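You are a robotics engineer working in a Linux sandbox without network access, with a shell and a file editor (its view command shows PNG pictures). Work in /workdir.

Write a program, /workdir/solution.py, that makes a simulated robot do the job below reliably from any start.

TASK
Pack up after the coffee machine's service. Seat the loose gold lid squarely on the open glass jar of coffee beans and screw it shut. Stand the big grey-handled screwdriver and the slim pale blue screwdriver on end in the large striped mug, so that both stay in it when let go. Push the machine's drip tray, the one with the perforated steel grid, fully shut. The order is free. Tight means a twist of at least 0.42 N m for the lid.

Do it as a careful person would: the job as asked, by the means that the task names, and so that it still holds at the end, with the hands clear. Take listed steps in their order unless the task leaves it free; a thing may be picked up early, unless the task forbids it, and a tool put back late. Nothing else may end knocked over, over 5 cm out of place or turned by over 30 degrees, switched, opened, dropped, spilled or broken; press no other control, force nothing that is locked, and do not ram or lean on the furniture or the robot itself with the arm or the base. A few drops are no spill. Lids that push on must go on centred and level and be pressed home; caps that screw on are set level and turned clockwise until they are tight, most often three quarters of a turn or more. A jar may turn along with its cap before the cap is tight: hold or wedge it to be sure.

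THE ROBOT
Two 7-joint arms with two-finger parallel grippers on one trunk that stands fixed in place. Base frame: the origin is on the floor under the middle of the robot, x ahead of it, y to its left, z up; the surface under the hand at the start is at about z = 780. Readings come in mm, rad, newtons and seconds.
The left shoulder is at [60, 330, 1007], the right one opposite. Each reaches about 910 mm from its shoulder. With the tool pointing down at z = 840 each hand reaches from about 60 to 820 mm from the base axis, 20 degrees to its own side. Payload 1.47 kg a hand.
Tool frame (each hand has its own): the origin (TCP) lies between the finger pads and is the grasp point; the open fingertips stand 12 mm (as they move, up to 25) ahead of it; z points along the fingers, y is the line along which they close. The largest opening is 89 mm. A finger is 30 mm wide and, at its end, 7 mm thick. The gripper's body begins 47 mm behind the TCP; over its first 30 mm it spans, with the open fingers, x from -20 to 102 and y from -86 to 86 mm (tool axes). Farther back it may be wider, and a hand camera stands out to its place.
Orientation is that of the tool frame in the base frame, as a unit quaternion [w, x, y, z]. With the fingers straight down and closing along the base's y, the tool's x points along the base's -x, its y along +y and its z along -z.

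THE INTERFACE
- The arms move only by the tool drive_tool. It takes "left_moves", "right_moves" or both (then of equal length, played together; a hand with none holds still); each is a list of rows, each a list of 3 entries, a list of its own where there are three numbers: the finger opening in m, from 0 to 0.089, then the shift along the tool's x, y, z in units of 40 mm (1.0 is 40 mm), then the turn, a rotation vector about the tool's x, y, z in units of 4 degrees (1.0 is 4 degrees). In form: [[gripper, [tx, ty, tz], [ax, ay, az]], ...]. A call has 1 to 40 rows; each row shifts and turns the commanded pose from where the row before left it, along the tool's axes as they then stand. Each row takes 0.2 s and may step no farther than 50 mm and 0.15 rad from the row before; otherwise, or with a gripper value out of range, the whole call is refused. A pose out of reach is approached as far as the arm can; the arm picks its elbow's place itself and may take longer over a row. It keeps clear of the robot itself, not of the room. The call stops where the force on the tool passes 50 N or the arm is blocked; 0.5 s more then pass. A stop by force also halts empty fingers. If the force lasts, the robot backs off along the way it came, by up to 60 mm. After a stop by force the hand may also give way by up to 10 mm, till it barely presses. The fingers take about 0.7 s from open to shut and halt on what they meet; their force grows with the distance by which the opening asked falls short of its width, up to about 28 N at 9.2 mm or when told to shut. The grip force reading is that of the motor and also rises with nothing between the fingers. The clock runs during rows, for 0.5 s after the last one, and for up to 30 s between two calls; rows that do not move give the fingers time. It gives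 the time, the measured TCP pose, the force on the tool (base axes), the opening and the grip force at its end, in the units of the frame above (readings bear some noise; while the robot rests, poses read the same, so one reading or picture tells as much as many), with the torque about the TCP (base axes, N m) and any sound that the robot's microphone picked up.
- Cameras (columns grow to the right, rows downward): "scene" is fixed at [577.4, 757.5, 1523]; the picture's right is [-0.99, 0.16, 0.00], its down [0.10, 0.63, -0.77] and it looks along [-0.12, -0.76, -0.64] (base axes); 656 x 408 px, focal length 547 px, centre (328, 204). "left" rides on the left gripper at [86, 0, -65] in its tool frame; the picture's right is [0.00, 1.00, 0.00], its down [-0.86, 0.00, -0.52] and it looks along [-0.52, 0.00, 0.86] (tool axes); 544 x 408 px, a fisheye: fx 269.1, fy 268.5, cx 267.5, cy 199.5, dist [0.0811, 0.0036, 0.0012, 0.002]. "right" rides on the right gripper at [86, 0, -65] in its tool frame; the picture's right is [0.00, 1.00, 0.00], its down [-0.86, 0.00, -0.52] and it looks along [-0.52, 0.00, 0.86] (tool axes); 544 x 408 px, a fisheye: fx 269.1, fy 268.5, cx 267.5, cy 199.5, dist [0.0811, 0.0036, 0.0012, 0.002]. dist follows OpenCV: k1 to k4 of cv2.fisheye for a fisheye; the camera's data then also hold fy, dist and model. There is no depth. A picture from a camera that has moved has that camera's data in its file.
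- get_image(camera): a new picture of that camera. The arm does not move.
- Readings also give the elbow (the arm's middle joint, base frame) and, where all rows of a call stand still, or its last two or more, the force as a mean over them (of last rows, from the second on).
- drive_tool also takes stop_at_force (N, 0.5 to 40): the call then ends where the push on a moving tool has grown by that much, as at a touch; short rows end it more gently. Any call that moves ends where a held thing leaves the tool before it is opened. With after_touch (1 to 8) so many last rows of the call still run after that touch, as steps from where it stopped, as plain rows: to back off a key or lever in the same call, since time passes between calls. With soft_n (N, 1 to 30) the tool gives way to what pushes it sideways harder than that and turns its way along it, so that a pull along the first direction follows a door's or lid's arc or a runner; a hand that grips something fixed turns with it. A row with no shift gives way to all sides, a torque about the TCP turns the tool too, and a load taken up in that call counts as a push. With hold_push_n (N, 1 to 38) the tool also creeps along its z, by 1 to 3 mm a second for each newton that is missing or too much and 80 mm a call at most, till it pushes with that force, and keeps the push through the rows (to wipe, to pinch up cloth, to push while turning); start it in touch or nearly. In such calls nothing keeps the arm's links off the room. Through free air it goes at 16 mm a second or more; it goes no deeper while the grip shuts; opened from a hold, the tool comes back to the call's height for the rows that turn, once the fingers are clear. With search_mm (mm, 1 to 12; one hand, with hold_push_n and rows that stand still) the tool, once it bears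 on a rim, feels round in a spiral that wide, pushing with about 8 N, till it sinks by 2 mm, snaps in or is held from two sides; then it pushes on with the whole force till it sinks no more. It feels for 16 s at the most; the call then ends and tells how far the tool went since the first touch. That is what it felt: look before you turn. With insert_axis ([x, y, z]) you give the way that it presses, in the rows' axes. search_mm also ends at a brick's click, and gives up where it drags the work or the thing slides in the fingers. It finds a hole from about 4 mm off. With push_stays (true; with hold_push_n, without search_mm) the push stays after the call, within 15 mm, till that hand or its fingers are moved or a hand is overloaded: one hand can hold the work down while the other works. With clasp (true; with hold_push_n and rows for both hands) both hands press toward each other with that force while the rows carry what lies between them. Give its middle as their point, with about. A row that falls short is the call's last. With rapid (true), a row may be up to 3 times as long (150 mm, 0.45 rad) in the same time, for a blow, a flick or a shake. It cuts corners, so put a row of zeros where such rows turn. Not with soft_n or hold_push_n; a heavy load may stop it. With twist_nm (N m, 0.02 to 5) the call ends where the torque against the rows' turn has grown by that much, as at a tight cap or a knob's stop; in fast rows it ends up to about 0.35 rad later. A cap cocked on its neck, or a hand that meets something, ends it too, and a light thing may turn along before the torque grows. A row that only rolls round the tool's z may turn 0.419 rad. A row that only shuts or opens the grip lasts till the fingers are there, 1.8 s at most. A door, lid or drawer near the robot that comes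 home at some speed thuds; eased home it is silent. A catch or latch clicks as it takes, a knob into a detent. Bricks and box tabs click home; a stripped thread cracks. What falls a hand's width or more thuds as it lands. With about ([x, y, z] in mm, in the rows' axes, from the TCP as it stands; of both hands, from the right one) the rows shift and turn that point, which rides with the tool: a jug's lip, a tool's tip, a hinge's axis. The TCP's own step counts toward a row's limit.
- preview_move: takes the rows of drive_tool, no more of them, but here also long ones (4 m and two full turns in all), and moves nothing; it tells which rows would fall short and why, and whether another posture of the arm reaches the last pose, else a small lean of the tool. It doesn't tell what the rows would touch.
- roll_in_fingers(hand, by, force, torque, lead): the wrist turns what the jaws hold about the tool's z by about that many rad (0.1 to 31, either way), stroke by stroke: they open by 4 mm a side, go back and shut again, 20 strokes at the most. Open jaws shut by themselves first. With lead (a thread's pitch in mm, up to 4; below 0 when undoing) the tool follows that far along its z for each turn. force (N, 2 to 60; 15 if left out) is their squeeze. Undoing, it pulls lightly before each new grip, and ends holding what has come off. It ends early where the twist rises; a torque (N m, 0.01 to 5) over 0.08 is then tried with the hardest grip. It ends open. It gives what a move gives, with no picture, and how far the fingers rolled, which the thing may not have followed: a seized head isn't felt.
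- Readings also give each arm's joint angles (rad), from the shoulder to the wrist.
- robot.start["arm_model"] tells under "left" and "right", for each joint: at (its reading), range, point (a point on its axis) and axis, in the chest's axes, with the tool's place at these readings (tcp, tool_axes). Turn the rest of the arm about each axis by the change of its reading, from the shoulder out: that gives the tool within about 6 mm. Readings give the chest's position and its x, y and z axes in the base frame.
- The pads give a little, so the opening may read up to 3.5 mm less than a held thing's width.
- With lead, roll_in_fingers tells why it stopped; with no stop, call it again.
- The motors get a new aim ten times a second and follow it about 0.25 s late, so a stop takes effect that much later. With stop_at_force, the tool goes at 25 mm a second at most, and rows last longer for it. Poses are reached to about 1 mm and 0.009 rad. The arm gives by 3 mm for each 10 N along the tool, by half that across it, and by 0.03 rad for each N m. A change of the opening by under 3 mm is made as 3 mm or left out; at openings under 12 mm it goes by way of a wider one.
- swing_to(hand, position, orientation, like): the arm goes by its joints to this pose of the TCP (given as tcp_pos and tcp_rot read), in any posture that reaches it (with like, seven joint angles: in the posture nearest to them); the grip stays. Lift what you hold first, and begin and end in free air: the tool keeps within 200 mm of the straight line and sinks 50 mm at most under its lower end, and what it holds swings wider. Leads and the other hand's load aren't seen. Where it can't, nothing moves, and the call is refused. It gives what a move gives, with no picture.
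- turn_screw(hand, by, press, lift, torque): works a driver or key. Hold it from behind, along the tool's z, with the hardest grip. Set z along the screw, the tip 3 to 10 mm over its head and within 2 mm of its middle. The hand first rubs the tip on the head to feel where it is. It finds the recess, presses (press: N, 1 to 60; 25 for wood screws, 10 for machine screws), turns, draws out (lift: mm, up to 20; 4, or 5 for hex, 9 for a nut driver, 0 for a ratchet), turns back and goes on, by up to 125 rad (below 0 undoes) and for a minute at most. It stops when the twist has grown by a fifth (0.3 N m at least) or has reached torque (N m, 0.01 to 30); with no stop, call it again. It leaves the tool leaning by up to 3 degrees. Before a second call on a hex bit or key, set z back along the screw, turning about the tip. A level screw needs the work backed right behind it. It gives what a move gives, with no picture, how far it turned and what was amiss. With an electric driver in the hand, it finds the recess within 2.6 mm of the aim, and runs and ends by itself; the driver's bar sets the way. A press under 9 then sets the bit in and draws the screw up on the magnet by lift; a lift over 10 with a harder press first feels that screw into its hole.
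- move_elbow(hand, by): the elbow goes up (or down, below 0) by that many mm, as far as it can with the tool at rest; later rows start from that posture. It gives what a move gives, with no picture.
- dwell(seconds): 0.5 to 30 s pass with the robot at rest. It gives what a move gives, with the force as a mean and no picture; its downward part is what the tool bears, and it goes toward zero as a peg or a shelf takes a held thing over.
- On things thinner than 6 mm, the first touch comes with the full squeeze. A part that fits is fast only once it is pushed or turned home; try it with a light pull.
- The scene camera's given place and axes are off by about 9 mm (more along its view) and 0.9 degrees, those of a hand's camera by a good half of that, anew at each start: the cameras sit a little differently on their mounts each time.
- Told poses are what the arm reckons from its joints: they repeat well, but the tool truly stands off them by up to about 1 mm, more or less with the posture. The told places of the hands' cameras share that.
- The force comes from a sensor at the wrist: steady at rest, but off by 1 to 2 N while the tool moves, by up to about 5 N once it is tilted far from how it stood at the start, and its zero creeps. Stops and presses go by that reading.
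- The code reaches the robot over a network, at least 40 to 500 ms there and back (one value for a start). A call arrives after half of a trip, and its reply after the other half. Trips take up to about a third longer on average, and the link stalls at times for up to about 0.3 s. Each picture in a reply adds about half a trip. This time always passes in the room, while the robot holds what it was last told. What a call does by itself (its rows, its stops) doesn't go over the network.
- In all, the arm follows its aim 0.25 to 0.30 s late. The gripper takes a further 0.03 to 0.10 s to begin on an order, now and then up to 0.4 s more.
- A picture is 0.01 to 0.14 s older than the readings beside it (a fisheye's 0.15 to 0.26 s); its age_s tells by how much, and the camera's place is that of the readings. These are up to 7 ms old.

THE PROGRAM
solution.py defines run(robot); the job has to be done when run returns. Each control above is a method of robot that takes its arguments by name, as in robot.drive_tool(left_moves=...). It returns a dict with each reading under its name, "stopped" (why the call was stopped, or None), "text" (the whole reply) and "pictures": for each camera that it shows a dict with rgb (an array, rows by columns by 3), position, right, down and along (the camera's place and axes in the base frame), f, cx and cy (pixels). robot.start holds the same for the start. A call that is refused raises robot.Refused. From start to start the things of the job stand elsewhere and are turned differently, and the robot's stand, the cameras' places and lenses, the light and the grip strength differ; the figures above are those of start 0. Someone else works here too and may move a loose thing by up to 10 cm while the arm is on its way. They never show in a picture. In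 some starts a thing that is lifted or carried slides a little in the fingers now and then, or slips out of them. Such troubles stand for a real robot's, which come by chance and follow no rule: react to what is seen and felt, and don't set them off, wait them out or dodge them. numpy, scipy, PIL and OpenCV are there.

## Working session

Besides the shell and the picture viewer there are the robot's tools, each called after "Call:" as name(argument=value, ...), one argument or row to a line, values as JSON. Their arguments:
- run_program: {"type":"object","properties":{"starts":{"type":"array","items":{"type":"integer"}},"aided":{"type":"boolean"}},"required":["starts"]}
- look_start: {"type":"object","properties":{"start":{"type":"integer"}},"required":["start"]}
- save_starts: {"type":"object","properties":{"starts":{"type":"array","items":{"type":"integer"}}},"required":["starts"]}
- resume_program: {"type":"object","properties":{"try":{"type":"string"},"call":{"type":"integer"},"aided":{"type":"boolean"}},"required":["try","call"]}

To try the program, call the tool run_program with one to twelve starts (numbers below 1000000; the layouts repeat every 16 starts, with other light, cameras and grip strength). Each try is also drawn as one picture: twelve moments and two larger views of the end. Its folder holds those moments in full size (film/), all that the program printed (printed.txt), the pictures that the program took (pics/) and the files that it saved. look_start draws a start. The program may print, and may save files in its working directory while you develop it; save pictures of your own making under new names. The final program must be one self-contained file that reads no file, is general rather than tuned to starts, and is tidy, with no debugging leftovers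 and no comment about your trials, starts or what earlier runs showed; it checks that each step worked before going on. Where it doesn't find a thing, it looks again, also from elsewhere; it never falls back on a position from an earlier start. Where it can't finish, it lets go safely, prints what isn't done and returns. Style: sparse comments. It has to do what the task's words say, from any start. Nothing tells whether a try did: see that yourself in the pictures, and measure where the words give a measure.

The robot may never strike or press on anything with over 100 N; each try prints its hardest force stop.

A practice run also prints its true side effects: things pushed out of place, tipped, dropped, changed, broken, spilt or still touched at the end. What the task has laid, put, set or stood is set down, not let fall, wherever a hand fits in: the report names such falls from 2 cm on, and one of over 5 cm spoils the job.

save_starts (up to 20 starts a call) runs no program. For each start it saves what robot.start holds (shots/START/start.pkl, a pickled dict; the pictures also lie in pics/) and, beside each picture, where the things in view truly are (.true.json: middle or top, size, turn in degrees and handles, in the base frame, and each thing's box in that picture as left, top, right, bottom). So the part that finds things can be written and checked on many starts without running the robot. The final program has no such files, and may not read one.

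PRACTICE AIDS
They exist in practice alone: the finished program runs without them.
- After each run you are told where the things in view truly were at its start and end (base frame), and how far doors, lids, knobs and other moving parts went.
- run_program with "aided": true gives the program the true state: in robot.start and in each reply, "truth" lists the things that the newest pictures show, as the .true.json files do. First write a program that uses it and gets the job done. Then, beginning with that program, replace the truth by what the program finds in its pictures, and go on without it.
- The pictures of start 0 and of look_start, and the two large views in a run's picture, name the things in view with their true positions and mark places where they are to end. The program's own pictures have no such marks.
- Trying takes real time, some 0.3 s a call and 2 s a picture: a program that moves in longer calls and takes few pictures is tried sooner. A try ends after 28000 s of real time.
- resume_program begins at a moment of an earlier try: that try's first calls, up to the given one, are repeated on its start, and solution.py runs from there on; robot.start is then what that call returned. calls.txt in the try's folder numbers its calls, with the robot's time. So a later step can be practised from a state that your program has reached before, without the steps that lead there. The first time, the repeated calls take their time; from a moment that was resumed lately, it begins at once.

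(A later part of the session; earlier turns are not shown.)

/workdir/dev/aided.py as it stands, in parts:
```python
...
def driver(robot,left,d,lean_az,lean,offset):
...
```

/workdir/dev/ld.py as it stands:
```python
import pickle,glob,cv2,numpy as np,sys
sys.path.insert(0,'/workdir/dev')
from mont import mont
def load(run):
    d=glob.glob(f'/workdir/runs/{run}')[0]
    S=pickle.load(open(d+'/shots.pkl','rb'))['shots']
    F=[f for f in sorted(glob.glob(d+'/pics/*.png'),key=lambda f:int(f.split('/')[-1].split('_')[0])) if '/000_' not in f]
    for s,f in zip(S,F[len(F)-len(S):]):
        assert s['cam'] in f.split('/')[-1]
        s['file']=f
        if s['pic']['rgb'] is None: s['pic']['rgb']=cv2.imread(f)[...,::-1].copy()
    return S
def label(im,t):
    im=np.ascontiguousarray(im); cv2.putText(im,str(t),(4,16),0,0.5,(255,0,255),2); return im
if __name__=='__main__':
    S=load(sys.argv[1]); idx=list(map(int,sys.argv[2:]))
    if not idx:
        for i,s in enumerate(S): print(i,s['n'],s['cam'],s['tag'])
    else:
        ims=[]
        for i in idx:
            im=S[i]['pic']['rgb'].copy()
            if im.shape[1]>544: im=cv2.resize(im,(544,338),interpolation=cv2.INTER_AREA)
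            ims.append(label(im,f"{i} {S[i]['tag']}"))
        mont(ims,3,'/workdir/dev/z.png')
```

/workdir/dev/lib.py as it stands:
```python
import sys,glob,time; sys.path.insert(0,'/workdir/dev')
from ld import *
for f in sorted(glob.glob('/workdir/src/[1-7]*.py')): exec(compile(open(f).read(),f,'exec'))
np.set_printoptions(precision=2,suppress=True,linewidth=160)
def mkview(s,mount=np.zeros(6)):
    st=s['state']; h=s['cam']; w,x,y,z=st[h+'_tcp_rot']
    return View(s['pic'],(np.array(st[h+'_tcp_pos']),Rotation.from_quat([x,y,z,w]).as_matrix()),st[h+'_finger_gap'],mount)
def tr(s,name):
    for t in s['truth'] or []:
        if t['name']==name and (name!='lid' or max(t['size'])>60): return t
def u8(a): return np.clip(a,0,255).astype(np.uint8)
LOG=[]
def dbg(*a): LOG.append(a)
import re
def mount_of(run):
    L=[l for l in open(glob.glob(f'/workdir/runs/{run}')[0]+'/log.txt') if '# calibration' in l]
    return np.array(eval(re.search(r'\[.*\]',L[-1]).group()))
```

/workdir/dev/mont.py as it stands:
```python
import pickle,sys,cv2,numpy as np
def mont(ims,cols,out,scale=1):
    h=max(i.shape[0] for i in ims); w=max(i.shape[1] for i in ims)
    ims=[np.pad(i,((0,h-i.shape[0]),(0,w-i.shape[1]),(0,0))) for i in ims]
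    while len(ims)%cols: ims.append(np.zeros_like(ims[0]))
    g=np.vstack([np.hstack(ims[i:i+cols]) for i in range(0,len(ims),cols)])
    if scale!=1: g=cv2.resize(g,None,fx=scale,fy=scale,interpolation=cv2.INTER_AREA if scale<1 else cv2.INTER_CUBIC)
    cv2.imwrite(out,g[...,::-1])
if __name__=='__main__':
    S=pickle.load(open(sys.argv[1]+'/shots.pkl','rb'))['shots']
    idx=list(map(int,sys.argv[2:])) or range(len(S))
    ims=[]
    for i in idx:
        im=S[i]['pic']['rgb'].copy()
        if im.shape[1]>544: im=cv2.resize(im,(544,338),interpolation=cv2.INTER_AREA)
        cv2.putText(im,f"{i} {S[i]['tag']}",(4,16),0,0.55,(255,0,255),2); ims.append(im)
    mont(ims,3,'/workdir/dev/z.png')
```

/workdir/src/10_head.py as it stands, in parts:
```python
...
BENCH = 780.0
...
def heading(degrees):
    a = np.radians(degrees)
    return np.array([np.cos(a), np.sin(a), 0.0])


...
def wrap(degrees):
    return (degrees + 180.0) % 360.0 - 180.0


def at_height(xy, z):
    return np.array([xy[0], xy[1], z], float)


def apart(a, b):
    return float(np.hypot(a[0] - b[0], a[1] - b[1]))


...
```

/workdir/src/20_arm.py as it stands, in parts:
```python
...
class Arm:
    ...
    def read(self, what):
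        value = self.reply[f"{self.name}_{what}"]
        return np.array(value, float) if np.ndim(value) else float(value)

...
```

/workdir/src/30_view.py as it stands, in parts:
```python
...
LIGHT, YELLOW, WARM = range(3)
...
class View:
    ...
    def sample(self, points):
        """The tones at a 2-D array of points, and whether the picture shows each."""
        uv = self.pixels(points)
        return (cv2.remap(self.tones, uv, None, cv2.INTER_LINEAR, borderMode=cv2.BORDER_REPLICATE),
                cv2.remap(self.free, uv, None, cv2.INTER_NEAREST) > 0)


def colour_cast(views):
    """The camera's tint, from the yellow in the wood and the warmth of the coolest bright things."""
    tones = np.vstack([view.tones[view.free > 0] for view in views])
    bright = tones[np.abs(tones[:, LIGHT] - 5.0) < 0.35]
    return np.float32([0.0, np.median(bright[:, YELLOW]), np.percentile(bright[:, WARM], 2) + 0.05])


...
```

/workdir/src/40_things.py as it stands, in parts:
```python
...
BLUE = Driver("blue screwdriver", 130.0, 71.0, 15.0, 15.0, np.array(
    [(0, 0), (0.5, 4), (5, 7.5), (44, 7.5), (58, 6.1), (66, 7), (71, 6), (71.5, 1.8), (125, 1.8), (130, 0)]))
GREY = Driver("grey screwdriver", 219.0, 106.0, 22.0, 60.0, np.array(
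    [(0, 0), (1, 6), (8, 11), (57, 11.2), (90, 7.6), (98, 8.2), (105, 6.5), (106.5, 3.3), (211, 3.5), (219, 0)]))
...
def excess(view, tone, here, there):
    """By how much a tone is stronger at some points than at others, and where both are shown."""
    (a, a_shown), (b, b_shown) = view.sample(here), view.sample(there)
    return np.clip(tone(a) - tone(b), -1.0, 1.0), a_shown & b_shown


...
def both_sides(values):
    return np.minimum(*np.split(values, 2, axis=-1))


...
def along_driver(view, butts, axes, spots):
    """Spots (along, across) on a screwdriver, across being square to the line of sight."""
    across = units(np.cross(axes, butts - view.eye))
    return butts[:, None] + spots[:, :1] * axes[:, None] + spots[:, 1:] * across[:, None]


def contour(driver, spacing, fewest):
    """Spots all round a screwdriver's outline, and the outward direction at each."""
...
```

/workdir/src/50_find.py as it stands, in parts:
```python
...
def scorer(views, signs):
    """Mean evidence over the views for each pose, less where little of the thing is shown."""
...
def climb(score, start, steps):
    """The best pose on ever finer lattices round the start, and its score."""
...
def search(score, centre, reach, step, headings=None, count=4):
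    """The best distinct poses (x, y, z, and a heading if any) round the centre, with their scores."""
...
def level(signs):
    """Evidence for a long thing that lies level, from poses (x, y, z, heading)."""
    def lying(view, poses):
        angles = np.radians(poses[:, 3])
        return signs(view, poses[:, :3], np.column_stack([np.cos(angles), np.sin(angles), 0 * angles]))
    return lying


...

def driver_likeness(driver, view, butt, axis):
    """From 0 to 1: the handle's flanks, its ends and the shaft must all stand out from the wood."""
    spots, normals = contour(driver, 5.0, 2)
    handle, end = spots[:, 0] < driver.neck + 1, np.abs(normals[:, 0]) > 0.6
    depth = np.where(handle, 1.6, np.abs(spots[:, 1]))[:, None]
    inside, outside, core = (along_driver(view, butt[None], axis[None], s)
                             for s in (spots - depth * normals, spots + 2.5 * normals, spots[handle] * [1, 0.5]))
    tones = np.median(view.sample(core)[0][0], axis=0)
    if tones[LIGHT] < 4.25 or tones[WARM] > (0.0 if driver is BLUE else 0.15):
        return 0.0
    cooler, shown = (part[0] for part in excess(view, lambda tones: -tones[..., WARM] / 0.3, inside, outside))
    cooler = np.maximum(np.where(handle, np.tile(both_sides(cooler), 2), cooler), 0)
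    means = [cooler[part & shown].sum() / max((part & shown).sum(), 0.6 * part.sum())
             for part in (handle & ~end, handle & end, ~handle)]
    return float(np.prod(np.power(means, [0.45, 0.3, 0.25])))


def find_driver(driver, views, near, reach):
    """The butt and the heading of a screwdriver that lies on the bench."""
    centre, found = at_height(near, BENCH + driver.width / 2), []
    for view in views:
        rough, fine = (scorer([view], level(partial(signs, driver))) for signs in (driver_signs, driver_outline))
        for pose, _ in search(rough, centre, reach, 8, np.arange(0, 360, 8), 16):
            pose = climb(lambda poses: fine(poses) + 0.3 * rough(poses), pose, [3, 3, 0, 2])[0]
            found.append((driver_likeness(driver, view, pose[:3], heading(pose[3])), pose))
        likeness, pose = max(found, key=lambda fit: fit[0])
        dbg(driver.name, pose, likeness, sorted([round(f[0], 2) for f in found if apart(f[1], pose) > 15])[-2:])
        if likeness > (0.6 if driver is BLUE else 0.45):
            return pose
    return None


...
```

View /workdir/dev/z.png

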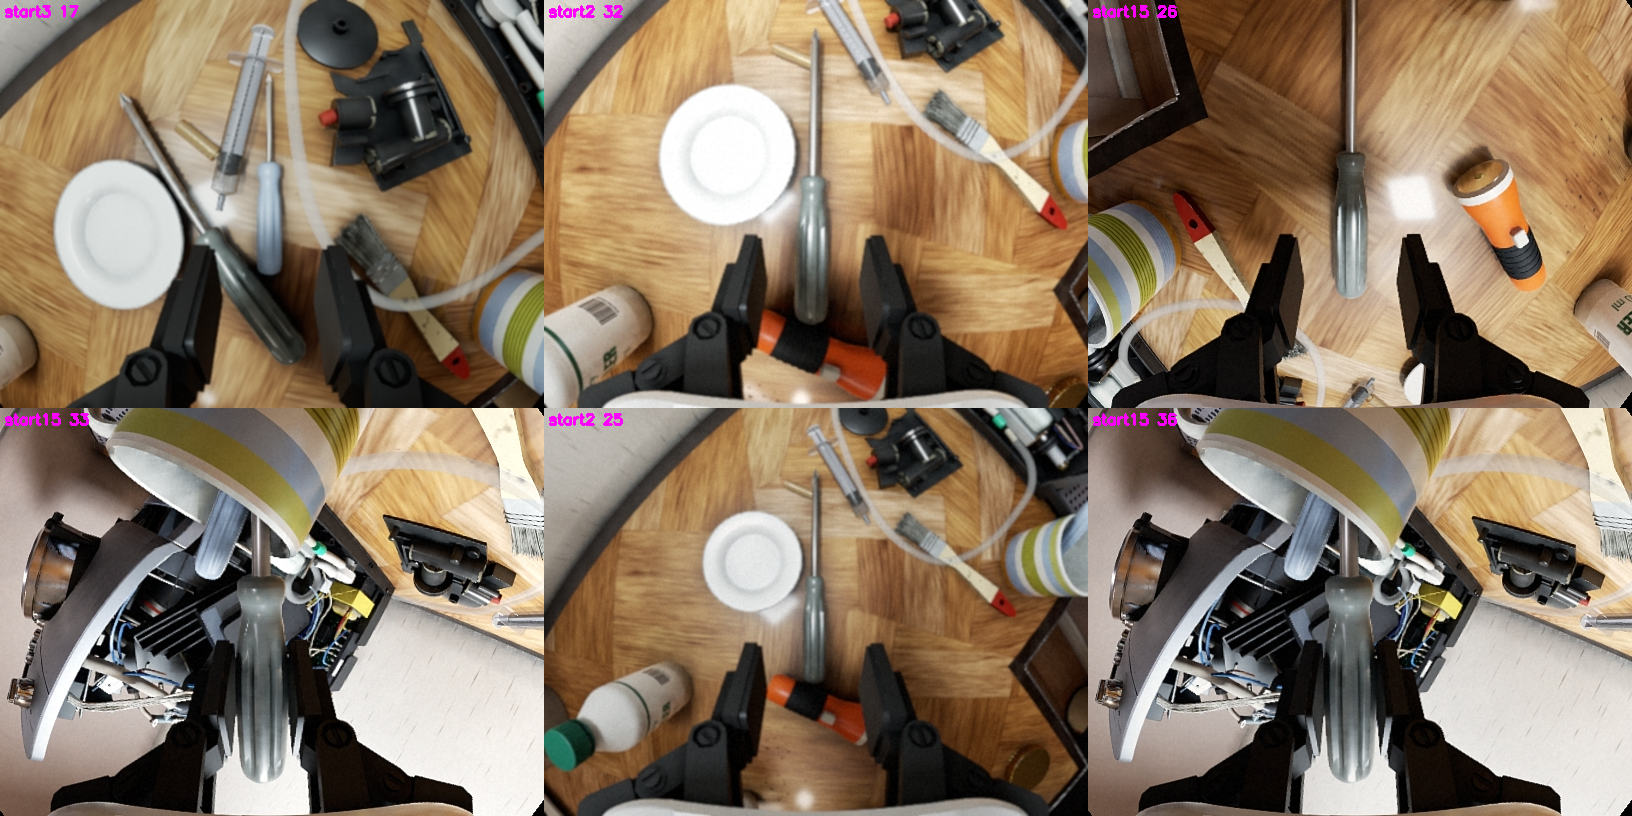

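```bash
cd /workdir/dev && grep -h "# stripes" ../runs/0{19,20,21}*/log.txt | awk '{print $NF}' | sort -n | tr '\n' ' '; echo; cat > t11.py <<'E'
from lib import *
import sys
def cast_of(S,m): return colour_cast([mkview(s,m) for s in [s for s in S if s['tag']=='survey'][:5]])
for d in sorted(sum([glob.glob('/workdir/runs/'+g) for g in sys.argv[1:]],[])):
    run=d.split('/')[-1]
    S=load(run); m=mount_of(run); c=cast_of(S,m); out=[]
    for i,s in enumerate(S):
        if 'take_driver/' in s['tag']:
            v=mkview(s,m); v.tones-=c; t=tr(s,GREY.name)
            if t and t['centre'][2]<800:
                ax=heading(t['yaw']+180); butt=np.array(t['centre'])-ax*GREY.length/2
                spots,_=contour(GREY,5.,2); core=along_driver(v,butt[None],ax[None],spots[spots[:,0]<107]*[1,.5])
                tn,sh=v.sample(core)
                if sh.mean()>.8: out.append('%d:%.2f'%(i,np.median(tn[0],axis=0)[0]))
    print(run,*out)
E
python3 t11.py '021_start2' '021_start15' '020_*' '015_*'
```

```text
0.63 0.63 0.7 0.76 0.76 0.84 0.9 0.9 0.9 0.9 0.9 0.9 0.9 0.9 0.97 0.97 0.97 0.97 0.97 1.0 1.0 1.0 1.0 1.0 1.0 1.0 1.0 1.0 1.0 1.0 1.0 1.0 1.0 1.0 1.0 1.0 1.0 1.0 1.0 1.0 1.0 1.0 1.0 1.0 1.0 1.0 1.0 1.0 
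015_start100 15:5.02 16:5.05 24:4.97 25:4.84
015_start101 16:4.89 17:5.00 25:4.85 26:4.66
015_start102 16:4.92 17:4.99 25:4.81 26:4.52
015_start103 16:5.00 17:4.99 25:4.84 26:4.70
015_start104 20:5.21 21:5.12 29:5.02 30:4.76
015_start105 16:5.17 17:5.09 25:4.81 26:4.75
015_start106 16:4.74 17:5.09 25:4.58 26:4.61
015_start107 15:5.06 24:4.89 25:4.70
020_start411 15:5.07 24:4.95 25:4.79
020_start412 15:4.83 16:5.02 24:4.58 25:4.62
020_start413 15:4.92 16:4.92 24:4.77 25:4.63
020_start414 15:4.94 16:5.00 24:4.55 25:4.40
020_start415 15:5.23 16:5.13 24:4.96 25:4.82
020_start416 15:5.00 16:4.92 24:4.79 25:4.71
020_start417 15:5.07 24:4.91 25:4.64
020_start418 15:4.94 16:5.10 24:4.73 25:4.42
020_start419 15:5.01 16:5.19 24:4.84 25:4.88
020_start420 25:5.11 26:5.23 27:4.92 28:4.92 29:4.87 31:5.18 32:4.85 33:4.73 34:4.89 35:5.10 36:5.15 37:4.94 38:4.98 39:5.10 40:5.21 41:5.23 42:4.90 43:4.96 44:4.89 46:5.14 47:4.90 48:4.83 49:4.94 50:5.17 51:5.23 52:4.94 53:5.01 54:4.94 55:5.00 56:4.97 81:4.72 82:4.54
021_start15 7:4.98 8:4.96 16:4.90 17:4.65 25:4.70 26:4.73 27:4.84 28:4.82
021_start2 7:5.01 8:5.03 16:4.75 17:4.58 25:4.71 31:4.66 32:4.74 33:4.67 34:4.74 35:4.77 36:4.68
```

```bash
cd /workdir/dev && cat > t12.py <<'E'
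from lib import *
import lib
def cast_of(S,m): return colour_cast([mkview(s,m) for s in [s for s in S if s['tag']=='survey'][:5]])
src=open('/workdir/src/50_find.py').read(); a=src.index('def driver_likeness'); b=src.index('def find_driver')
exec(src[a:b].replace('    return float(np.prod','    print("   ",np.array(means),tones)\n    return float(np.prod'))
for run,idx in (('021_start15',(25,26,27,28)),('021_start2',(25,31,32,33,34,35,36)),('020_start414',(24,25)),('020_start418',(24,25))):
    S=load(run); m=mount_of(run); c=cast_of(S,m)
    for i in idx:
        v=mkview(S[i],m); v.tones-=c; t=tr(S[i],GREY.name); ax=heading(t['yaw']+180); butt=np.array(t['centre'])-ax*GREY.length/2
        LOG.clear(); find_driver(GREY,[v],butt,16); p=LOG[-1][1]
        print(run,i,(p[:3]-butt)@ax,LOG[-1][2],end=''); driver_likeness(GREY,v,p[:3],heading(p[3]))
        print('      at truth',end=''); driver_likeness(GREY,v,at_height(butt,791),heading(p[3]))
E
python3 t12.py | cut -c1-130
```

```text
021_start15 25 -2.876953813157088 0.9050409949272613    [0.82 0.98 0.99] [ 4.75  0.04 -0.05]
      at truth    [0.84 0.59 0.99] [ 4.73  0.04 -0.07]
021_start15 26 -1.135870838966666 0.3324573314706462    [0.42 0.09 1.  ] [ 4.72  0.03 -0.05]
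      at truth    [0.47 0.02 1.  ] [ 4.77  0.03 -0.05]
021_start15 27 -4.765806432544862 0.9020429830760931    [0.82 0.96 0.99] [ 4.91  0.04 -0.05]
      at truth    [0.8  0.35 1.  ] [ 4.85  0.04 -0.06]
021_start15 28 -3.1934495665789244 0.5086092745754077    [0.35 0.51 1.  ] [ 4.67  0.03 -0.05]
      at truth    [0.57 0.13 0.97] [ 4.92  0.03 -0.05]
021_start2 25 -6.165597219951822 0.47185042861899074    [0.68 0.16 0.91] [ 4.72  0.05 -0.08]
      at truth    [0.43 0.21 0.79] [ 4.66  0.05 -0.07]
021_start2 31 -6.180549211232854 0.509408465499717    [0.67 0.21 0.91] [ 4.7   0.05 -0.07]
      at truth    [0.26 0.12 0.46] [ 4.69  0.05 -0.06]
021_start2 32 -8.060426335497276 0.28365641261438435    [0.68 0.03 0.87] [ 4.68  0.05 -0.06]
      at truth    [0.4  0.13 0.58] [ 4.74  0.05 -0.03]
021_start2 33 -3.1768779792941153 0.7129438144723647    [0.65 0.63 0.96] [ 4.7   0.05 -0.07]
      at truth    [0.38 0.23 0.84] [ 4.62  0.05 -0.07]
021_start2 34 -7.280434446192943 0.27675514353473996    [0.6  0.03 0.87] [ 4.57  0.05 -0.06]
      at truth    [0.4  0.12 0.82] [ 4.73  0.05 -0.01]
021_start2 35 -6.631476173418674 0.5072231926797994    [0.66 0.21 0.93] [ 4.76  0.05 -0.08]
      at truth    [0.4  0.18 0.85] [ 4.73  0.05 -0.07]
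021_start2 36 -2.657329303904367 0.5499835101605575    [0.5  0.41 0.92] [ 4.62  0.05 -0.03]
      at truth    [0.45 0.12 0.91] [ 4.69  0.05 -0.01]
020_start414 24 -3.5541511876779137 0.7588254250044323    [0.89 0.8  0.54] [ 4.56  0.06 -0.08]
      at truth    [0.68 0.25 0.43] [ 4.56  0.06 -0.08]
020_start414 25 -1.822254732712161 0.7666387664944883    [0.93 0.63 0.68] [ 4.64  0.06 -0.08]
      at truth    [0.51 0.17 0.32] [ 4.33  0.06 -0.06]
020_start418 24 -2.408563735469595 0.8214328245649687    [0.88 0.9  0.66] [ 4.8   0.07 -0.08]
      at truth    [0.61 0.44 0.58] [ 4.73  0.07 -0.08]
020_start418 25 -1.8569003378678024 0.7873425349775011    [0.95 0.63 0.74] [ 4.64  0.07 -0.08]
      at truth    [0.47 0.15 0.28] [ 4.52  0.06 -0.04]
```

```bash
cd /workdir/dev && cat > t13.py <<'E'
from lib import *
import sys
def cast_of(S,m): return colour_cast([mkview(s,m) for s in [s for s in S if s['tag']=='survey'][:5]])
def parts(driver, view, butt, axis, fi, fo, ei, eo):
    spots, normals = contour(driver, 5.0, 2)
    handle, end = spots[:, 0] < driver.neck + 1, np.abs(normals[:, 0]) > 0.6
    end &= handle
    depth = np.where(handle, np.where(end,ei,fi), np.abs(spots[:, 1]))[:, None]
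    out=np.where(end,eo,np.where(handle,fo,2.5))[:,None]
    inside, outside, core = (along_driver(view, butt[None], axis[None], s)
                             for s in (spots - depth * normals, spots + out * normals, spots[handle] * [1, 0.5]))
    tones = np.median(view.sample(core)[0][0], axis=0)
    cooler, shown = (part[0] for part in excess(view, lambda tones: -tones[..., WARM] / 0.3, inside, outside))
    cooler = np.maximum(np.where(handle, np.tile(both_sides(cooler), 2), cooler), 0)
    return [cooler[part & shown].sum() / max((part & shown).sum(), 0.6 * part.sum()) for part in (handle & ~end, handle & end, ~handle)]+list(tones)
VAR=[(1.6,2.5,1.6,2.5),(1.6,2.5,4,5),(2.5,3.5,4,5),(2.5,3.5,6,7),(3,4.5,5,6)]
rows=[]
for d in sorted(sum([glob.glob('/workdir/runs/'+g) for g in sys.argv[2:]],[])):
    run=d.split('/')[-1]
    S=load(run); m=mount_of(run); c=cast_of(S,m); T={}; ns=0
    for i,s in enumerate(S):
        for t in s['truth'] or []: T[t['name']]=t
        far=s['tag']=='survey'
        if far: ns+=1
        if (far and ns<=25 and ns%5 in (3,4,0)) or ('take_driver/' in s['tag'] and i<45):
            v=mkview(s,m); v.tones-=c
            for drv in (BLUE,GREY):
                t=T[drv.name]; ax=heading(t['yaw']+180); butt=np.array(t['centre'])-ax*drv.length/2
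                if not far and (butt[2]>800 or apart(butt,v.hand[0])>75): continue
                rough, fine = (scorer([v], level(partial(signs, drv))) for signs in (driver_signs, driver_outline))
                for pose,_ in search(rough, at_height((540,210) if far else butt, BENCH+drv.width/2), 340 if far else 16 if 'confirm' in s['tag'] else 130, 8, np.arange(0,360,8), 16):
                    pose = climb(lambda poses: fine(poses) + 0.3 * rough(poses), pose, [3, 3, 0, 2])[0]
                    off=pose[:3]-butt
                    rows.append((run,i,far,drv.name,pose,off@ax,abs(np.cross(ax,off)[2])+abs(wrap(pose[3]-t['yaw']-180))+(100 if t['centre'][2]>800 else 0),[parts(drv,v,pose[:3],heading(pose[3]),*p) for p in VAR]))
pickle.dump(rows,open(sys.argv[1],'wb'))
E
(python3 t13.py /tmp/ra.pkl '021_*' '015_*10[0-3]' > /tmp/a.txt 2>&1 &  python3 t13.py /tmp/rb.pkl '020_*' '019_*30[0-5]' '015_*104' > /tmp/b.txt 2>&1; wait); cat /tmp/a.txt /tmp/b.txt
cat > t14.py <<'E'
import pickle,numpy as np,collections
np.set_printoptions(precision=2,suppress=True,linewidth=200)
R=pickle.load(open('/tmp/ra.pkl','rb'))+pickle.load(open('/tmp/rb.pkl','rb'))
for name in ('blue screwdriver','grey screwdriver'):
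  for k in range(5):
    G=collections.defaultdict(list)
    for run,i,far,n,pose,al,ac,P in R:
        if n!=name: continue
        p=P[k]; sc=np.prod(np.power(p[:3],[.45,.3,.25]))*(p[3]>4.25)*(p[5]<(0 if n[0]=='b' else .15))
        G[run,i,far].append((sc,abs(al)<12 and ac<7,abs(al)>20 or ac>12,al))
    near=sorted(max([s for s,t,f,a in g if t],default=-1) for (r,i,far),g in G.items() if not far); near=[x for x in near if x>=0]
    farT=sorted(max(s for s,t,f,a in g if t) for (r,i,far),g in G.items() if far and any(t for s,t,f,a in g))
    fal=sorted(max([s for s,t,f,a in g if f],default=0) for g in G.values())
    al=[max(g)[3] for (r,i,far),g in G.items() if not far and max(g)[1]]
    print(name[:4],k,'near',np.array(near[:7]),'far pct',np.percentile(farT,[10,25,50]),'false',np.array(fal[-7:]),'along',np.percentile(al,[0,50,100]))
E
python3 t14.py
```

```text
blue 0 near [0.69 0.74 0.75 0.76 0.76 0.77 0.77] far pct [0.7  0.82 0.86] false [0.59 0.61 0.62 0.62 0.62 0.63 0.69] along [-5.39 -2.87 -0.59]
blue 1 near [0.71 0.75 0.76 0.77 0.77 0.79 0.79] far pct [0.73 0.83 0.86] false [0.61 0.61 0.62 0.63 0.63 0.64 0.69] along [-5.39 -2.87 -0.59]
blue 2 near [0.72 0.76 0.78 0.78 0.78 0.8  0.8 ] far pct [0.76 0.83 0.87] false [0.63 0.63 0.63 0.65 0.67 0.67 0.7 ] along [-5.39 -2.87 -0.59]
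blue 3 near [0.71 0.75 0.77 0.77 0.78 0.79 0.79] far pct [0.76 0.82 0.87] false [0.64 0.64 0.65 0.65 0.65 0.66 0.68] along [-5.39 -2.87 -0.59]
blue 4 near [0.73 0.76 0.77 0.78 0.79 0.79 0.8 ] far pct [0.76 0.82 0.87] false [0.63 0.64 0.64 0.64 0.65 0.66 0.68] along [-5.39 -2.87 -0.59]
grey 0 near [0.   0.   0.   0.28 0.28 0.33 0.34] far pct [0.48 0.53 0.62] false [0.44 0.45 0.45 0.46 0.53 0.56 0.69] along [-8.76 -3.77  2.96]
grey 1 near [0.   0.   0.   0.37 0.42 0.42 0.43] far pct [0.52 0.62 0.71] false [0.51 0.51 0.51 0.53 0.55 0.56 0.71] along [-8.68 -3.77  2.96]
grey 2 near [0.   0.   0.   0.41 0.45 0.46 0.46] far pct [0.58 0.69 0.77] false [0.55 0.56 0.58 0.58 0.59 0.61 0.75] along [-8.68 -3.7   2.96]
grey 3 near [0.   0.   0.   0.43 0.45 0.48 0.48] far pct [0.59 0.71 0.77] false [0.59 0.61 0.61 0.63 0.64 0.65 0.72] along [-8.76 -3.93  2.96]
grey 4 near [0.   0.   0.   0.45 0.48 0.48 0.49] far pct [0.6  0.74 0.79] false [0.6  0.61 0.61 0.64 0.64 0.65 0.75] along [-8.76 -3.68  2.96]
```

```bash
cd /workdir/dev && cat > t15.py <<'E'
import pickle,numpy as np,collections
np.set_printoptions(precision=2,suppress=True,linewidth=200)
R=pickle.load(open('/tmp/ra.pkl','rb'))+pickle.load(open('/tmp/rb.pkl','rb'))
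k=2
for name in ('blue screwdriver','grey screwdriver'):
    G=collections.defaultdict(list)
    for run,i,far,n,pose,al,ac,P in R:
        if n!=name: continue
        p=P[k]; sc=np.prod(np.power(p[:3],[.45,.3,.25]))*(p[3]>4.25)*(p[5]<(0 if n[0]=='b' else .15))
        G[run,i,far].append((sc,abs(al)<12 and ac<7,abs(al)>20 or ac>12,al,ac,pose,np.array(p)))
    L=[(max([x for x in g if x[2]],key=lambda x:x[0]),key) for key,g in G.items() if any(x[2] for x in g)]
    print(name,'false')
    for x,key in sorted(L,key=lambda e:-e[0][0])[:9]: print('  ',key,round(x[0],2),round(x[3]),round(x[4]),x[5],x[6])
    L=[(max([x for x in g if x[1]],key=lambda x:x[0]),key) for key,g in G.items() if any(x[1] for x in g) and not key[2]]
    print('true near')
    for x,key in sorted(L,key=lambda e:e[0][0])[:9 if name[0]=='g' else 2]: print('  ',key,round(x[0],2),round(x[3]),round(x[4]),x[5],x[6])
    A=np.array([x[6][3:] for key,g in G.items() for x in [max(g,key=lambda x:x[0])] if x[1]]); print('tones',np.percentile(A,[0,2,50,98,100],axis=0).T)
E
python3 t15.py
```

```text
blue screwdriver false
   ('021_start3', 26, False) 0.7 69 179 [759.64 111.82 787.5  148.48] [ 1.    0.98  0.24  5.3   0.01 -0.14]
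   ('021_start3', 22, False) 0.67 69 180 [759.58 112.12 787.5  148.68] [ 0.94  0.94  0.24  5.28  0.01 -0.14]
   ('021_start3', 24, False) 0.67 69 180 [759.76 112.06 787.5  148.56] [ 0.93  0.91  0.25  5.24  0.01 -0.14]
   ('021_start3', 20, False) 0.65 69 179 [759.04 111.04 787.5  147.08] [ 0.95  0.88  0.23  5.29  0.01 -0.14]
   ('021_start15', 5, True) 0.63 69 178 [691.9   96.2  787.5  191.16] [ 1.    0.91  0.18  5.33  0.01 -0.16]
   ('020_start420', 5, True) 0.63 70 180 [643.84 191.92 787.5  185.36] [ 1.    0.94  0.17  5.32  0.01 -0.14]
   ('020_start420', 10, True) 0.63 69 181 [641.92 193.   787.5  187.12] [ 1.    0.96  0.17  5.17  0.02 -0.17]
   ('015_start103', 5, True) 0.63 71 179 [644.68 142.2  787.5  184.32] [ 1.    0.99  0.16  5.35  0.02 -0.18]
   ('021_start7', 5, True) 0.62 68 180 [640.86 143.84 787.5  188.68] [ 1.    0.97  0.15  5.28  0.02 -0.19]
true near
   ('015_start104', 20, False) 0.72 -3 1 [620.51 183.81 787.5    8.72] [ 0.97  0.91  0.33  5.42  0.01 -0.13]
   ('021_start0', 7, False) 0.76 -2 1 [621.89 133.69 787.5    8.28] [ 0.99  0.93  0.38  5.24  0.01 -0.13]
tones [[ 4.94  5.08  5.3   5.47  5.5 ]
 [-0.01  0.    0.01  0.03  0.04]
 [-0.2  -0.19 -0.15 -0.06 -0.01]]
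grey screwdriver false
   ('020_start412', 6, True) 0.75 -102 45 [588.58 126.62 791.    10.6 ] [ 0.97  0.79  0.44  4.84 -0.   -0.05]
   ('019_start300', 6, True) 0.61 -103 45 [587.82 126.78 791.    11.64] [0.63 0.77 0.42 5.   0.   0.02]
   ('021_start3', 27, False) 0.59 10 44 [649.27 177.58 791.   329.44] [ 0.5   0.79  0.56  4.96  0.02 -0.08]
   ('021_start3', 6, True) 0.58 205 247 [847.88  63.86 791.   139.88] [ 0.61  0.82  0.35  4.94 -0.01  0.07]
   ('021_start0', 6, True) 0.58 -104 50 [587.46 123.4  791.    12.8 ] [ 0.58  0.79  0.39  5.16 -0.    0.05]
   ('021_start7', 6, True) 0.56 205 250 [848.18  60.2  791.   138.92] [ 0.56  0.83  0.35  5.19 -0.    0.08]
   ('021_start3', 28, False) 0.55 19 44 [658.33 176.62 791.   328.  ] [ 0.53  0.54  0.59  5.13  0.01 -0.11]
   ('020_start415', 24, False) 0.54 -43 162 [649.39  43.5  791.   271.52] [ 0.37  0.83  0.64  4.43 -0.    0.1 ]
   ('019_start304', 6, True) 0.54 -114 48 [576.52 123.92 791.    12.  ] [0.79 0.38 0.42 4.92 0.01 0.01]
true near
   ('019_start305', 21, False) 0.0 -7 7 [732.59 159.26 791.     2.16] [ 0.04  0.83  0.    4.77  0.03 -0.03]
   ('020_start411', 16, False) 0.0 -5 2 [634.23 164.58 791.   362.64] [ 0.6   0.83  0.    5.23  0.03 -0.04]
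   ('020_start417', 16, False) 0.0 -4 6 [735.09 166.   791.   355.76] [ 0.44  0.83  0.    4.98  0.02 -0.02]
   ('021_start3', 8, False) 0.41 1 3 [640.93 168.26 791.   361.08] [ 0.49  0.77  0.14  4.98  0.05 -0.06]
   ('020_start415', 16, False) 0.45 2 0 [691.67 116.3  791.   361.8 ] [ 0.43  0.72  0.28  5.12  0.04 -0.08]
   ('015_start100', 16, False) 0.46 2 2 [641.81 214.3  791.     2.44] [ 0.48  0.73  0.25  5.08  0.04 -0.05]
   ('015_start102', 17, False) 0.46 1 2 [640.81 214.92 791.   362.44] [ 0.47  0.7   0.27  4.97  0.04 -0.06]
   ('020_start419', 16, False) 0.46 2 1 [641.73 166.62 791.   362.44] [ 0.48  0.79  0.23  5.2   0.05 -0.06]
   ('019_start304', 16, False) 0.48 3 1 [692.19 165.04 791.   361.96] [ 0.48  0.85  0.23  5.09  0.05 -0.06]
tones [[ 4.32  4.38  4.87  5.19  5.24]
 [ 0.03  0.03  0.05  0.06  0.07]
 [-0.09 -0.09 -0.06  0.05  0.07]]
```

```bash
cd /workdir/dev && cat > t15.py <<'E'
import pickle,numpy as np,collections
np.set_printoptions(precision=2,suppress=True,linewidth=200)
R=pickle.load(open('/tmp/ra.pkl','rb'))+pickle.load(open('/tmp/rb.pkl','rb'))
k=2
for name in ('blue screwdriver','grey screwdriver'):
    G=collections.defaultdict(list)
    for run,i,far,n,pose,al,ac,P in R:
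        if n!=name: continue
        p=P[k]; sc=np.prod(np.power(p[:3],[.45,.3,.25]))*(p[3]>4.1)*((p[5]<-.04 and p[3]>4.6) if n[0]=='b' else (p[5]<.12 and p[4]>.018))
        G[run,i,far].append((sc,abs(al)<12 and ac<7,abs(al)>20 or ac>12,al,ac,pose,np.array(p)))
    L=[(max(g,key=lambda x:x[0]),key) for key,g in G.items()]
    print(name,'false winners')
    for x,key in sorted([l for l in L if not l[0][1]],key=lambda e:-e[0][0])[:6]: print('  ',key,round(x[0],2),round(x[3]),round(x[4]),x[5],x[6])
    print('near',np.array(sorted(x[0] for x,key in L if not key[2] and (name[0]=='b' or key[1]>22)))[:14])
    F=collections.defaultdict(list)
    for x,key in L:
        if key[2] and key[1]<8: F[key[0]].append(x[0]*x[1])
    print('survey best',np.array(sorted(max(v) for v in F.values()))[:12])
E
python3 t15.py
```

```text
blue screwdriver false winners
   ('020_start414', 6, True) 0.39 -24 3 [599.82  79.8  787.5    9.64] [ 1.    0.1   0.37  4.92  0.01 -0.1 ]
   ('019_start302', 6, True) 0.32 169 188 [789.78 116.68 787.5  188.44] [ 0.4   0.19  0.41  5.02  0.04 -0.04]
   ('015_start103', 6, True) 0.3 170 187 [740.84 167.24 787.5  189.72] [ 0.33  0.23  0.36  5.14  0.04 -0.05]
   ('015_start104', 6, True) 0.12 113 332 [772.46 -61.24 787.5  300.08] [ 0.35  0.1   0.02  5.08  0.07 -0.09]
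near [0.72 0.76 0.78 0.78 0.78 0.8  0.8  0.8  0.8  0.81 0.82 0.82 0.83 0.83]
survey best [0.79 0.86 0.87 0.87 0.87 0.88 0.88 0.88 0.89 0.89 0.89 0.9 ]
grey screwdriver false winners
   ('019_start305', 32, False) 0.76 -5 8 [734.83 158.98 791.     3.36] [ 0.72  0.92  0.68  4.77  0.05 -0.06]
   ('021_start7', 4, True) 0.62 -4 9 [635.5  159.06 791.     4.36] [ 0.62  0.89  0.4   5.18  0.04 -0.05]
   ('020_start420', 33, False) 0.62 -3 8 [636.77 209.98 791.     3.76] [ 0.48  0.96  0.58  4.79  0.03 -0.04]
   ('015_start101', 6, True) 0.47 78 175 [767.66 179.18 791.   197.48] [ 0.69  0.38  0.31  5.09  0.02 -0.02]
   ('021_start2', 4, True) 0.47 -5 9 [684.64 110.38 791.   365.  ] [ 0.8   0.61  0.14  5.13  0.04 -0.06]
   ('021_start6', 4, True) 0.43 -7 9 [632.7  209.58 791.     5.08] [ 0.47  0.46  0.35  4.96  0.03 -0.04]
near [0.   0.04 0.52 0.6  0.61 0.61 0.62 0.65 0.66 0.68 0.69 0.7  0.71 0.71]
survey best [0.54 0.66 0.73 0.77 0.77 0.77 0.77 0.78 0.79 0.81 0.81 0.81]
```

```bash
cd /workdir/dev && python3 - <<'E'
import pickle,numpy as np,collections
from ld import *
np.set_printoptions(precision=2,suppress=True,linewidth=200)
R=pickle.load(open('/tmp/ra.pkl','rb'))+pickle.load(open('/tmp/rb.pkl','rb'))
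G=collections.defaultdict(list)
for run,i,far,n,pose,al,ac,P in R:
    if n[0]!='g' or far or i<=22: continue
    p=P[2]; sc=np.prod(np.power(p[:3],[.45,.3,.25]))*(p[3]>4.1)*(p[5]<.12 and p[4]>.018)
    G[run,i].append((round(sc,2),round(al),round(ac,1),pose,np.array(p)))
for key,g in G.items():
    b=max(g,key=lambda x:x[0])
    if b[0]<0.6 or b[2]>4:
        S=pickle.load(open(f'/workdir/runs/{key[0]}/shots.pkl','rb'))['shots']
        print(key,S[key[1]]['tag'],b)
E
grep -A3 "pic 3[012] " ../runs/019_start305/log.txt | cut -c1-140
```

```text
('015_start103', 26) stand_driver/take_driver/confirm (np.float64(0.84), -3, np.float64(4.5), array([636.83, 162.5 , 791.  ,   2.96]), array([ 0.9 ,  0.93,  0.66,  4.79,  0.05, -0.05]))
('021_start0', 26) stand_driver/take_driver/confirm (np.float64(0.87), -4, np.float64(4.1), array([686.01, 162.82, 791.  ,   2.84]), array([ 0.97,  0.91,  0.67,  4.78,  0.05, -0.07]))
('021_start2', 32) stand_driver/take_driver/confirm (np.float64(0.52), -8, np.float64(2.6), array([689.09, 227.37, 791.  , 314.92]), array([ 0.77,  0.19,  0.87,  4.68,  0.05, -0.06]))
('021_start3', 27) stand_driver/take_driver/confirm (np.float64(0.76), -4, np.float64(6.3), array([635.71, 161.14, 791.  ,   3.44]), array([ 0.74,  0.88,  0.65,  4.85,  0.04, -0.05]))
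('019_start304', 25) stand_driver/take_driver/confirm (np.float64(0.73), -4, np.float64(6.6), array([685.93, 160.42, 791.  ,   2.96]), array([ 0.81,  0.81,  0.54,  4.89,  0.05, -0.03]))
('019_start305', 32) stand_driver/take_driver/confirm (np.float64(0.76), -5, np.float64(8.4), array([734.83, 158.98, 791.  ,   3.36]), array([ 0.72,  0.92,  0.68,  4.77,  0.05, -0.06]))
('020_start411', 25) stand_driver/take_driver/confirm (np.float64(0.88), -3, np.float64(4.4), array([636.49, 162.98, 791.  ,   3.32]), array([ 0.95,  0.95,  0.71,  4.88,  0.05, -0.06]))
('020_start412', 25) stand_driver/take_driver/confirm (np.float64(0.88), -1, np.float64(4.2), array([688.39, 161.96, 791.  , 362.  ]), array([ 0.97,  1.  ,  0.65,  4.67,  0.05, -0.06]))
('020_start413', 25) stand_driver/take_driver/confirm (np.float64(0.81), -4, np.float64(4.4), array([736.19, 162.62, 791.  ,   2.96]), array([ 0.88,  0.9 ,  0.62,  4.74,  0.05, -0.06]))
('020_start415', 25) stand_driver/take_driver/confirm (np.float64(0.78), -3, np.float64(6.7), array([687.25, 110.94, 791.  ,   3.56]), array([ 0.77,  0.88,  0.68,  4.88,  0.04, -0.06]))
('020_start417', 25) stand_driver/take_driver/confirm (np.float64(0.86), -2, np.float64(6.0), array([737.37, 161.62, 791.  ,   3.56]), array([ 0.94,  0.94,  0.65,  4.84,  0.05, -0.08]))
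('020_start419', 25) stand_driver/take_driver/confirm (np.float64(0.81), -1, np.float64(4.6), array([638.27, 162.98, 791.  ,   3.44]), array([ 0.91,  0.83,  0.63,  4.88,  0.05, -0.06]))
('020_start420', 28) take_driver/sight/survey (np.float64(0.0), 56, np.float64(248.1), array([698.73, 139.54, 791.  , 192.52]), array([0.52, 0.59, 0.  , 5.07, 0.02, 0.04]))
('020_start420', 33) take_driver/sight/survey (np.float64(0.62), -3, np.float64(7.9), array([636.77, 209.98, 791.  ,   3.76]), array([ 0.48,  0.96,  0.58,  4.79,  0.03, -0.04]))
('020_start420', 43) take_driver/sight/survey (np.float64(0.04), 32, np.float64(158.8), array([671.23, 223.64, 791.  , 209.56]), array([ 0.27,  0.  ,  0.03,  4.91,  0.02, -0.05]))
125 pic 30 left stand_driver/inspect_mug
   # round mug_signs [649.77, -2.1, 871.0] 0.7 [649.5, -1.65, 871.0] 0.68
   # standing blue screwdriver [20.72, 21.7, -2.91, -30.32] 0.41 [655.34, -12.7, 839.14]
126 240.9 take_driver/sight/travel l [774.7, 166.2, 959.6] F [0.1, 0.1, -0.1] T [-0.02, 0.01, 0.0] gap 44.0 0.0 e 311 j7 0.599
127 pic 31 left stand_driver/take_driver/sight
   # grey screwdriver [733.92, 163.5, 791.0, 362.0] 0.8 [0.28, 0.31]
128 243.0 stand_driver/take_driver/travel l [790.7, 166.0, 930.5] F [0.4, -0.2, -0.1] T [0.02, 0.05, 0.02] gap 44.0 0.1 e 308 j7 0.604
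129 244.4 stand_driver/take_driver l [789.3, 166.2, 879.8] F [0.3, 0.1, 0.0] T [-0.01, 0.05, 0.0] gap 44.0 0.0 e 308 j7 0.668
130 pic 32 left stand_driver/take_driver/confirm
   # grey screwdriver [732.22, 162.62, 791.0, 2.56] 0.74 [0.0, 0.0]
131 246.3 stand_driver/take_driver/settle l [790.4, 165.7, 835.6] F [0.5, -0.1, 0.0] T [0.0, 0.09, 0.0] gap 44.0 0.0 e 301 j7 0.73
132 249.1 stand_driver/take_driver/feel l [789.8, 165.0, 810.4] F [0.3, 0.0, -0.2] T [-0.01, 0.04, 0.0] gap 44.0 0.1 e 298 j7 0.756
```

```bash
cd /workdir/dev && cat > t16.py <<'E'
from lib import *
import sys
def cast_of(S,m): return colour_cast([mkview(s,m) for s in [s for s in S if s['tag']=='survey'][:5]])
def cool(d,driver,view,butts,axes):
    spots, normals = contour(driver, 5.0, 3)
    return excess(view, lambda t: -t[...,WARM]/0.5, *(along_driver(view, butts, axes, spots + e * normals) for e in (-d, d)))
res={}
for d in sorted(sum([glob.glob('/workdir/runs/'+g) for g in sys.argv[2:]],[])):
    run=d.split('/')[-1]
    S=load(run); m=mount_of(run); c=cast_of(S,m); T={}
    for i,s in enumerate(S):
        for t in s['truth'] or []: T[t['name']]=t
        if s['tag'].endswith(('take_driver/sight','take_driver/confirm')) and i<100:
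            v=mkview(s,m); v.tones-=c
            C=[]
            for drv in (BLUE,GREY):
                t=T[drv.name]; ax=heading(t['yaw']+180); butt=np.array(t['centre'])-ax*drv.length/2
                C.append((apart(butt+ax*drv.grip,v.hand[0])+1000*(t['centre'][2]>800),drv,ax,butt,t))
            dist,drv,ax,butt,t=min(C,key=lambda c:c[0])
            if dist>60: continue
            rough, fine = (scorer([v], level(partial(signs, drv))) for signs in (driver_signs, driver_outline))
            c1,c2=(scorer([v], level(partial(cool,e,drv))) for e in (1.0,1.8))
            start=search(rough, at_height(butt+[3,-2,0], BENCH+drv.width/2), 16, 8, np.arange(0,360,8), 16)
            start=[p for p,_ in start if abs(wrap(p[3]-t['yaw']-180))<8 and apart(p,butt)<16][:1]
            if not start: print('nostart',run,i); continue
            for k,f in enumerate((lambda P: fine(P)+.3*rough(P), c1, c2, lambda P: fine(P)+c1(P), lambda P: fine(P)+2*c2(P))):
                p=climb(f,start[0],[3,3,0,2])[0]; off=p[:3]+heading(p[3])*drv.grip-butt-ax*drv.grip
                res.setdefault((drv.name,s['tag'].split('/')[-1],k),[]).append((off@ax,np.cross(ax,off)[2],wrap(p[3]-t['yaw']-180)))
pickle.dump(res,open(sys.argv[1],'wb'))
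E
(python3 t16.py /tmp/ra.pkl '021_*' '015_*' > /tmp/a.txt 2>&1 &  python3 t16.py /tmp/rb.pkl '020_*' '019_*' > /tmp/b.txt 2>&1; wait); cat /tmp/a.txt /tmp/b.txt; python3 - <<'E'
import pickle,numpy as np
np.set_printoptions(precision=1,suppress=True,linewidth=200)
a,b=[pickle.load(open(f'/tmp/r{x}.pkl','rb')) for x in 'ab']
for k in sorted(a):
    E=np.array(a[k]+b[k]); print(k,len(E),*[np.percentile(E[:,j],[0,10,50,90,100]) for j in range(3)])
E
```

```text
('blue screwdriver', 'confirm', 0) 39 [-6.7 -5.4 -3.8 -2.3 -1.7] [-3.2 -1.6 -0.4  0.3  1.6] [-0.6 -0.3  0.6  0.8  1.2]
('blue screwdriver', 'confirm', 1) 39 [-7.3 -5.6 -4.2 -2.6 -1.6] [-3.6 -1.8 -0.8  0.2  1.9] [-0.4 -0.2  0.4  0.7  1. ]
('blue screwdriver', 'confirm', 2) 39 [-4.3 -4.  -2.8 -1.5 -0.7] [-3.  -1.5 -0.5  0.4  2.1] [-0.6 -0.3  0.4  0.6  0.8]
('blue screwdriver', 'confirm', 3) 39 [-7.  -5.2 -4.1 -2.6 -1.6] [-3.6 -1.7 -0.7  0.2  1.9] [-0.4 -0.2  0.6  0.8  1.1]
('blue screwdriver', 'confirm', 4) 39 [-4.6 -4.  -2.9 -1.5 -0.9] [-3.  -1.5 -0.5  0.5  2.1] [-0.6 -0.3  0.4  0.6  0.8]
('blue screwdriver', 'sight', 0) 34 [-3.7 -3.4 -2.4 -0.9 -0.7] [-2.3 -1.4 -0.3  0.6  2.4] [-0.3  0.3  0.6  0.9  1.1]
('blue screwdriver', 'sight', 1) 34 [-5.  -4.5 -3.5 -2.1 -1.7] [-2.6 -2.2 -0.9  0.1  2.2] [0.3 0.6 0.8 1.1 1.3]
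('blue screwdriver', 'sight', 2) 34 [-3.5 -3.2 -2.1 -0.8 -0.1] [-2.3 -1.6 -0.3  0.5  2.5] [-0.1  0.2  0.5  0.7  1. ]
('blue screwdriver', 'sight', 3) 34 [-4.7 -4.2 -3.1 -1.8 -1. ] [-2.4 -2.  -0.8  0.3  2.5] [-0.   0.6  0.8  1.1  1.3]
('blue screwdriver', 'sight', 4) 34 [-3.6 -3.3 -2.2 -0.8 -0.4] [-2.2 -1.6 -0.3  0.4  2.5] [-0.   0.4  0.6  0.8  1. ]
('grey screwdriver', 'confirm', 0) 39 [-8.9 -8.2 -6.9 -2.6  3. ] [-4.3 -3.  -1.4 -0.1  1.2] [-0.4 -0.3  0.   0.7  1.2]
('grey screwdriver', 'confirm', 1) 39 [-9.2 -8.5 -7.1 -1.6  0.8] [-3.6 -2.4 -1.1  0.2  1.9] [-0.6  0.2  0.6  0.8  1. ]
('grey screwdriver', 'confirm', 2) 39 [-9.2 -8.4 -5.8 -2.7  1.1] [-3.2 -2.1 -1.   0.3  2.1] [-0.6  0.1  0.4  0.7  0.8]
('grey screwdriver', 'confirm', 3) 39 [-9.2 -8.2 -6.9 -1.1  2.1] [-3.4 -2.5 -1.1  0.2  1.7] [-0.2  0.   0.6  0.8  1. ]
('grey screwdriver', 'confirm', 4) 39 [-9.2 -8.4 -6.9 -2.3  0.3] [-3.6 -2.3 -1.   0.1  1.8] [0.  0.2 0.6 0.8 0.8]
('grey screwdriver', 'sight', 0) 46 [-6.7 -5.9 -4.2 -2.5 14.9] [-3.6 -1.3 -0.1  1.1  1.7] [-0.8  0.   0.4  0.7  1. ]
('grey screwdriver', 'sight', 1) 46 [-6.7 -6.2 -5.2 -2.2 -0.2] [-3.1 -2.1 -0.8  0.1  2.2] [-0.6  0.3  0.6  0.8  1.1]
('grey screwdriver', 'sight', 2) 46 [-6.3 -5.6 -4.3 -2.7 -0.2] [-3.  -2.1 -0.8  0.2  2.3] [-0.2  0.2  0.4  0.7  0.8]
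('grey screwdriver', 'sight', 3) 46 [-6.6 -6.3 -5.2 -3.1 -0.1] [-3.2 -1.9 -0.7  0.5  2.3] [-0.6  0.4  0.6  0.8  1.2]
('grey screwdriver', 'sight', 4) 46 [-6.3 -5.7 -4.3 -2.8 -0.2] [-3.  -2.  -0.6  0.4  2.5] [0.  0.1 0.4 0.7 0.8]
```

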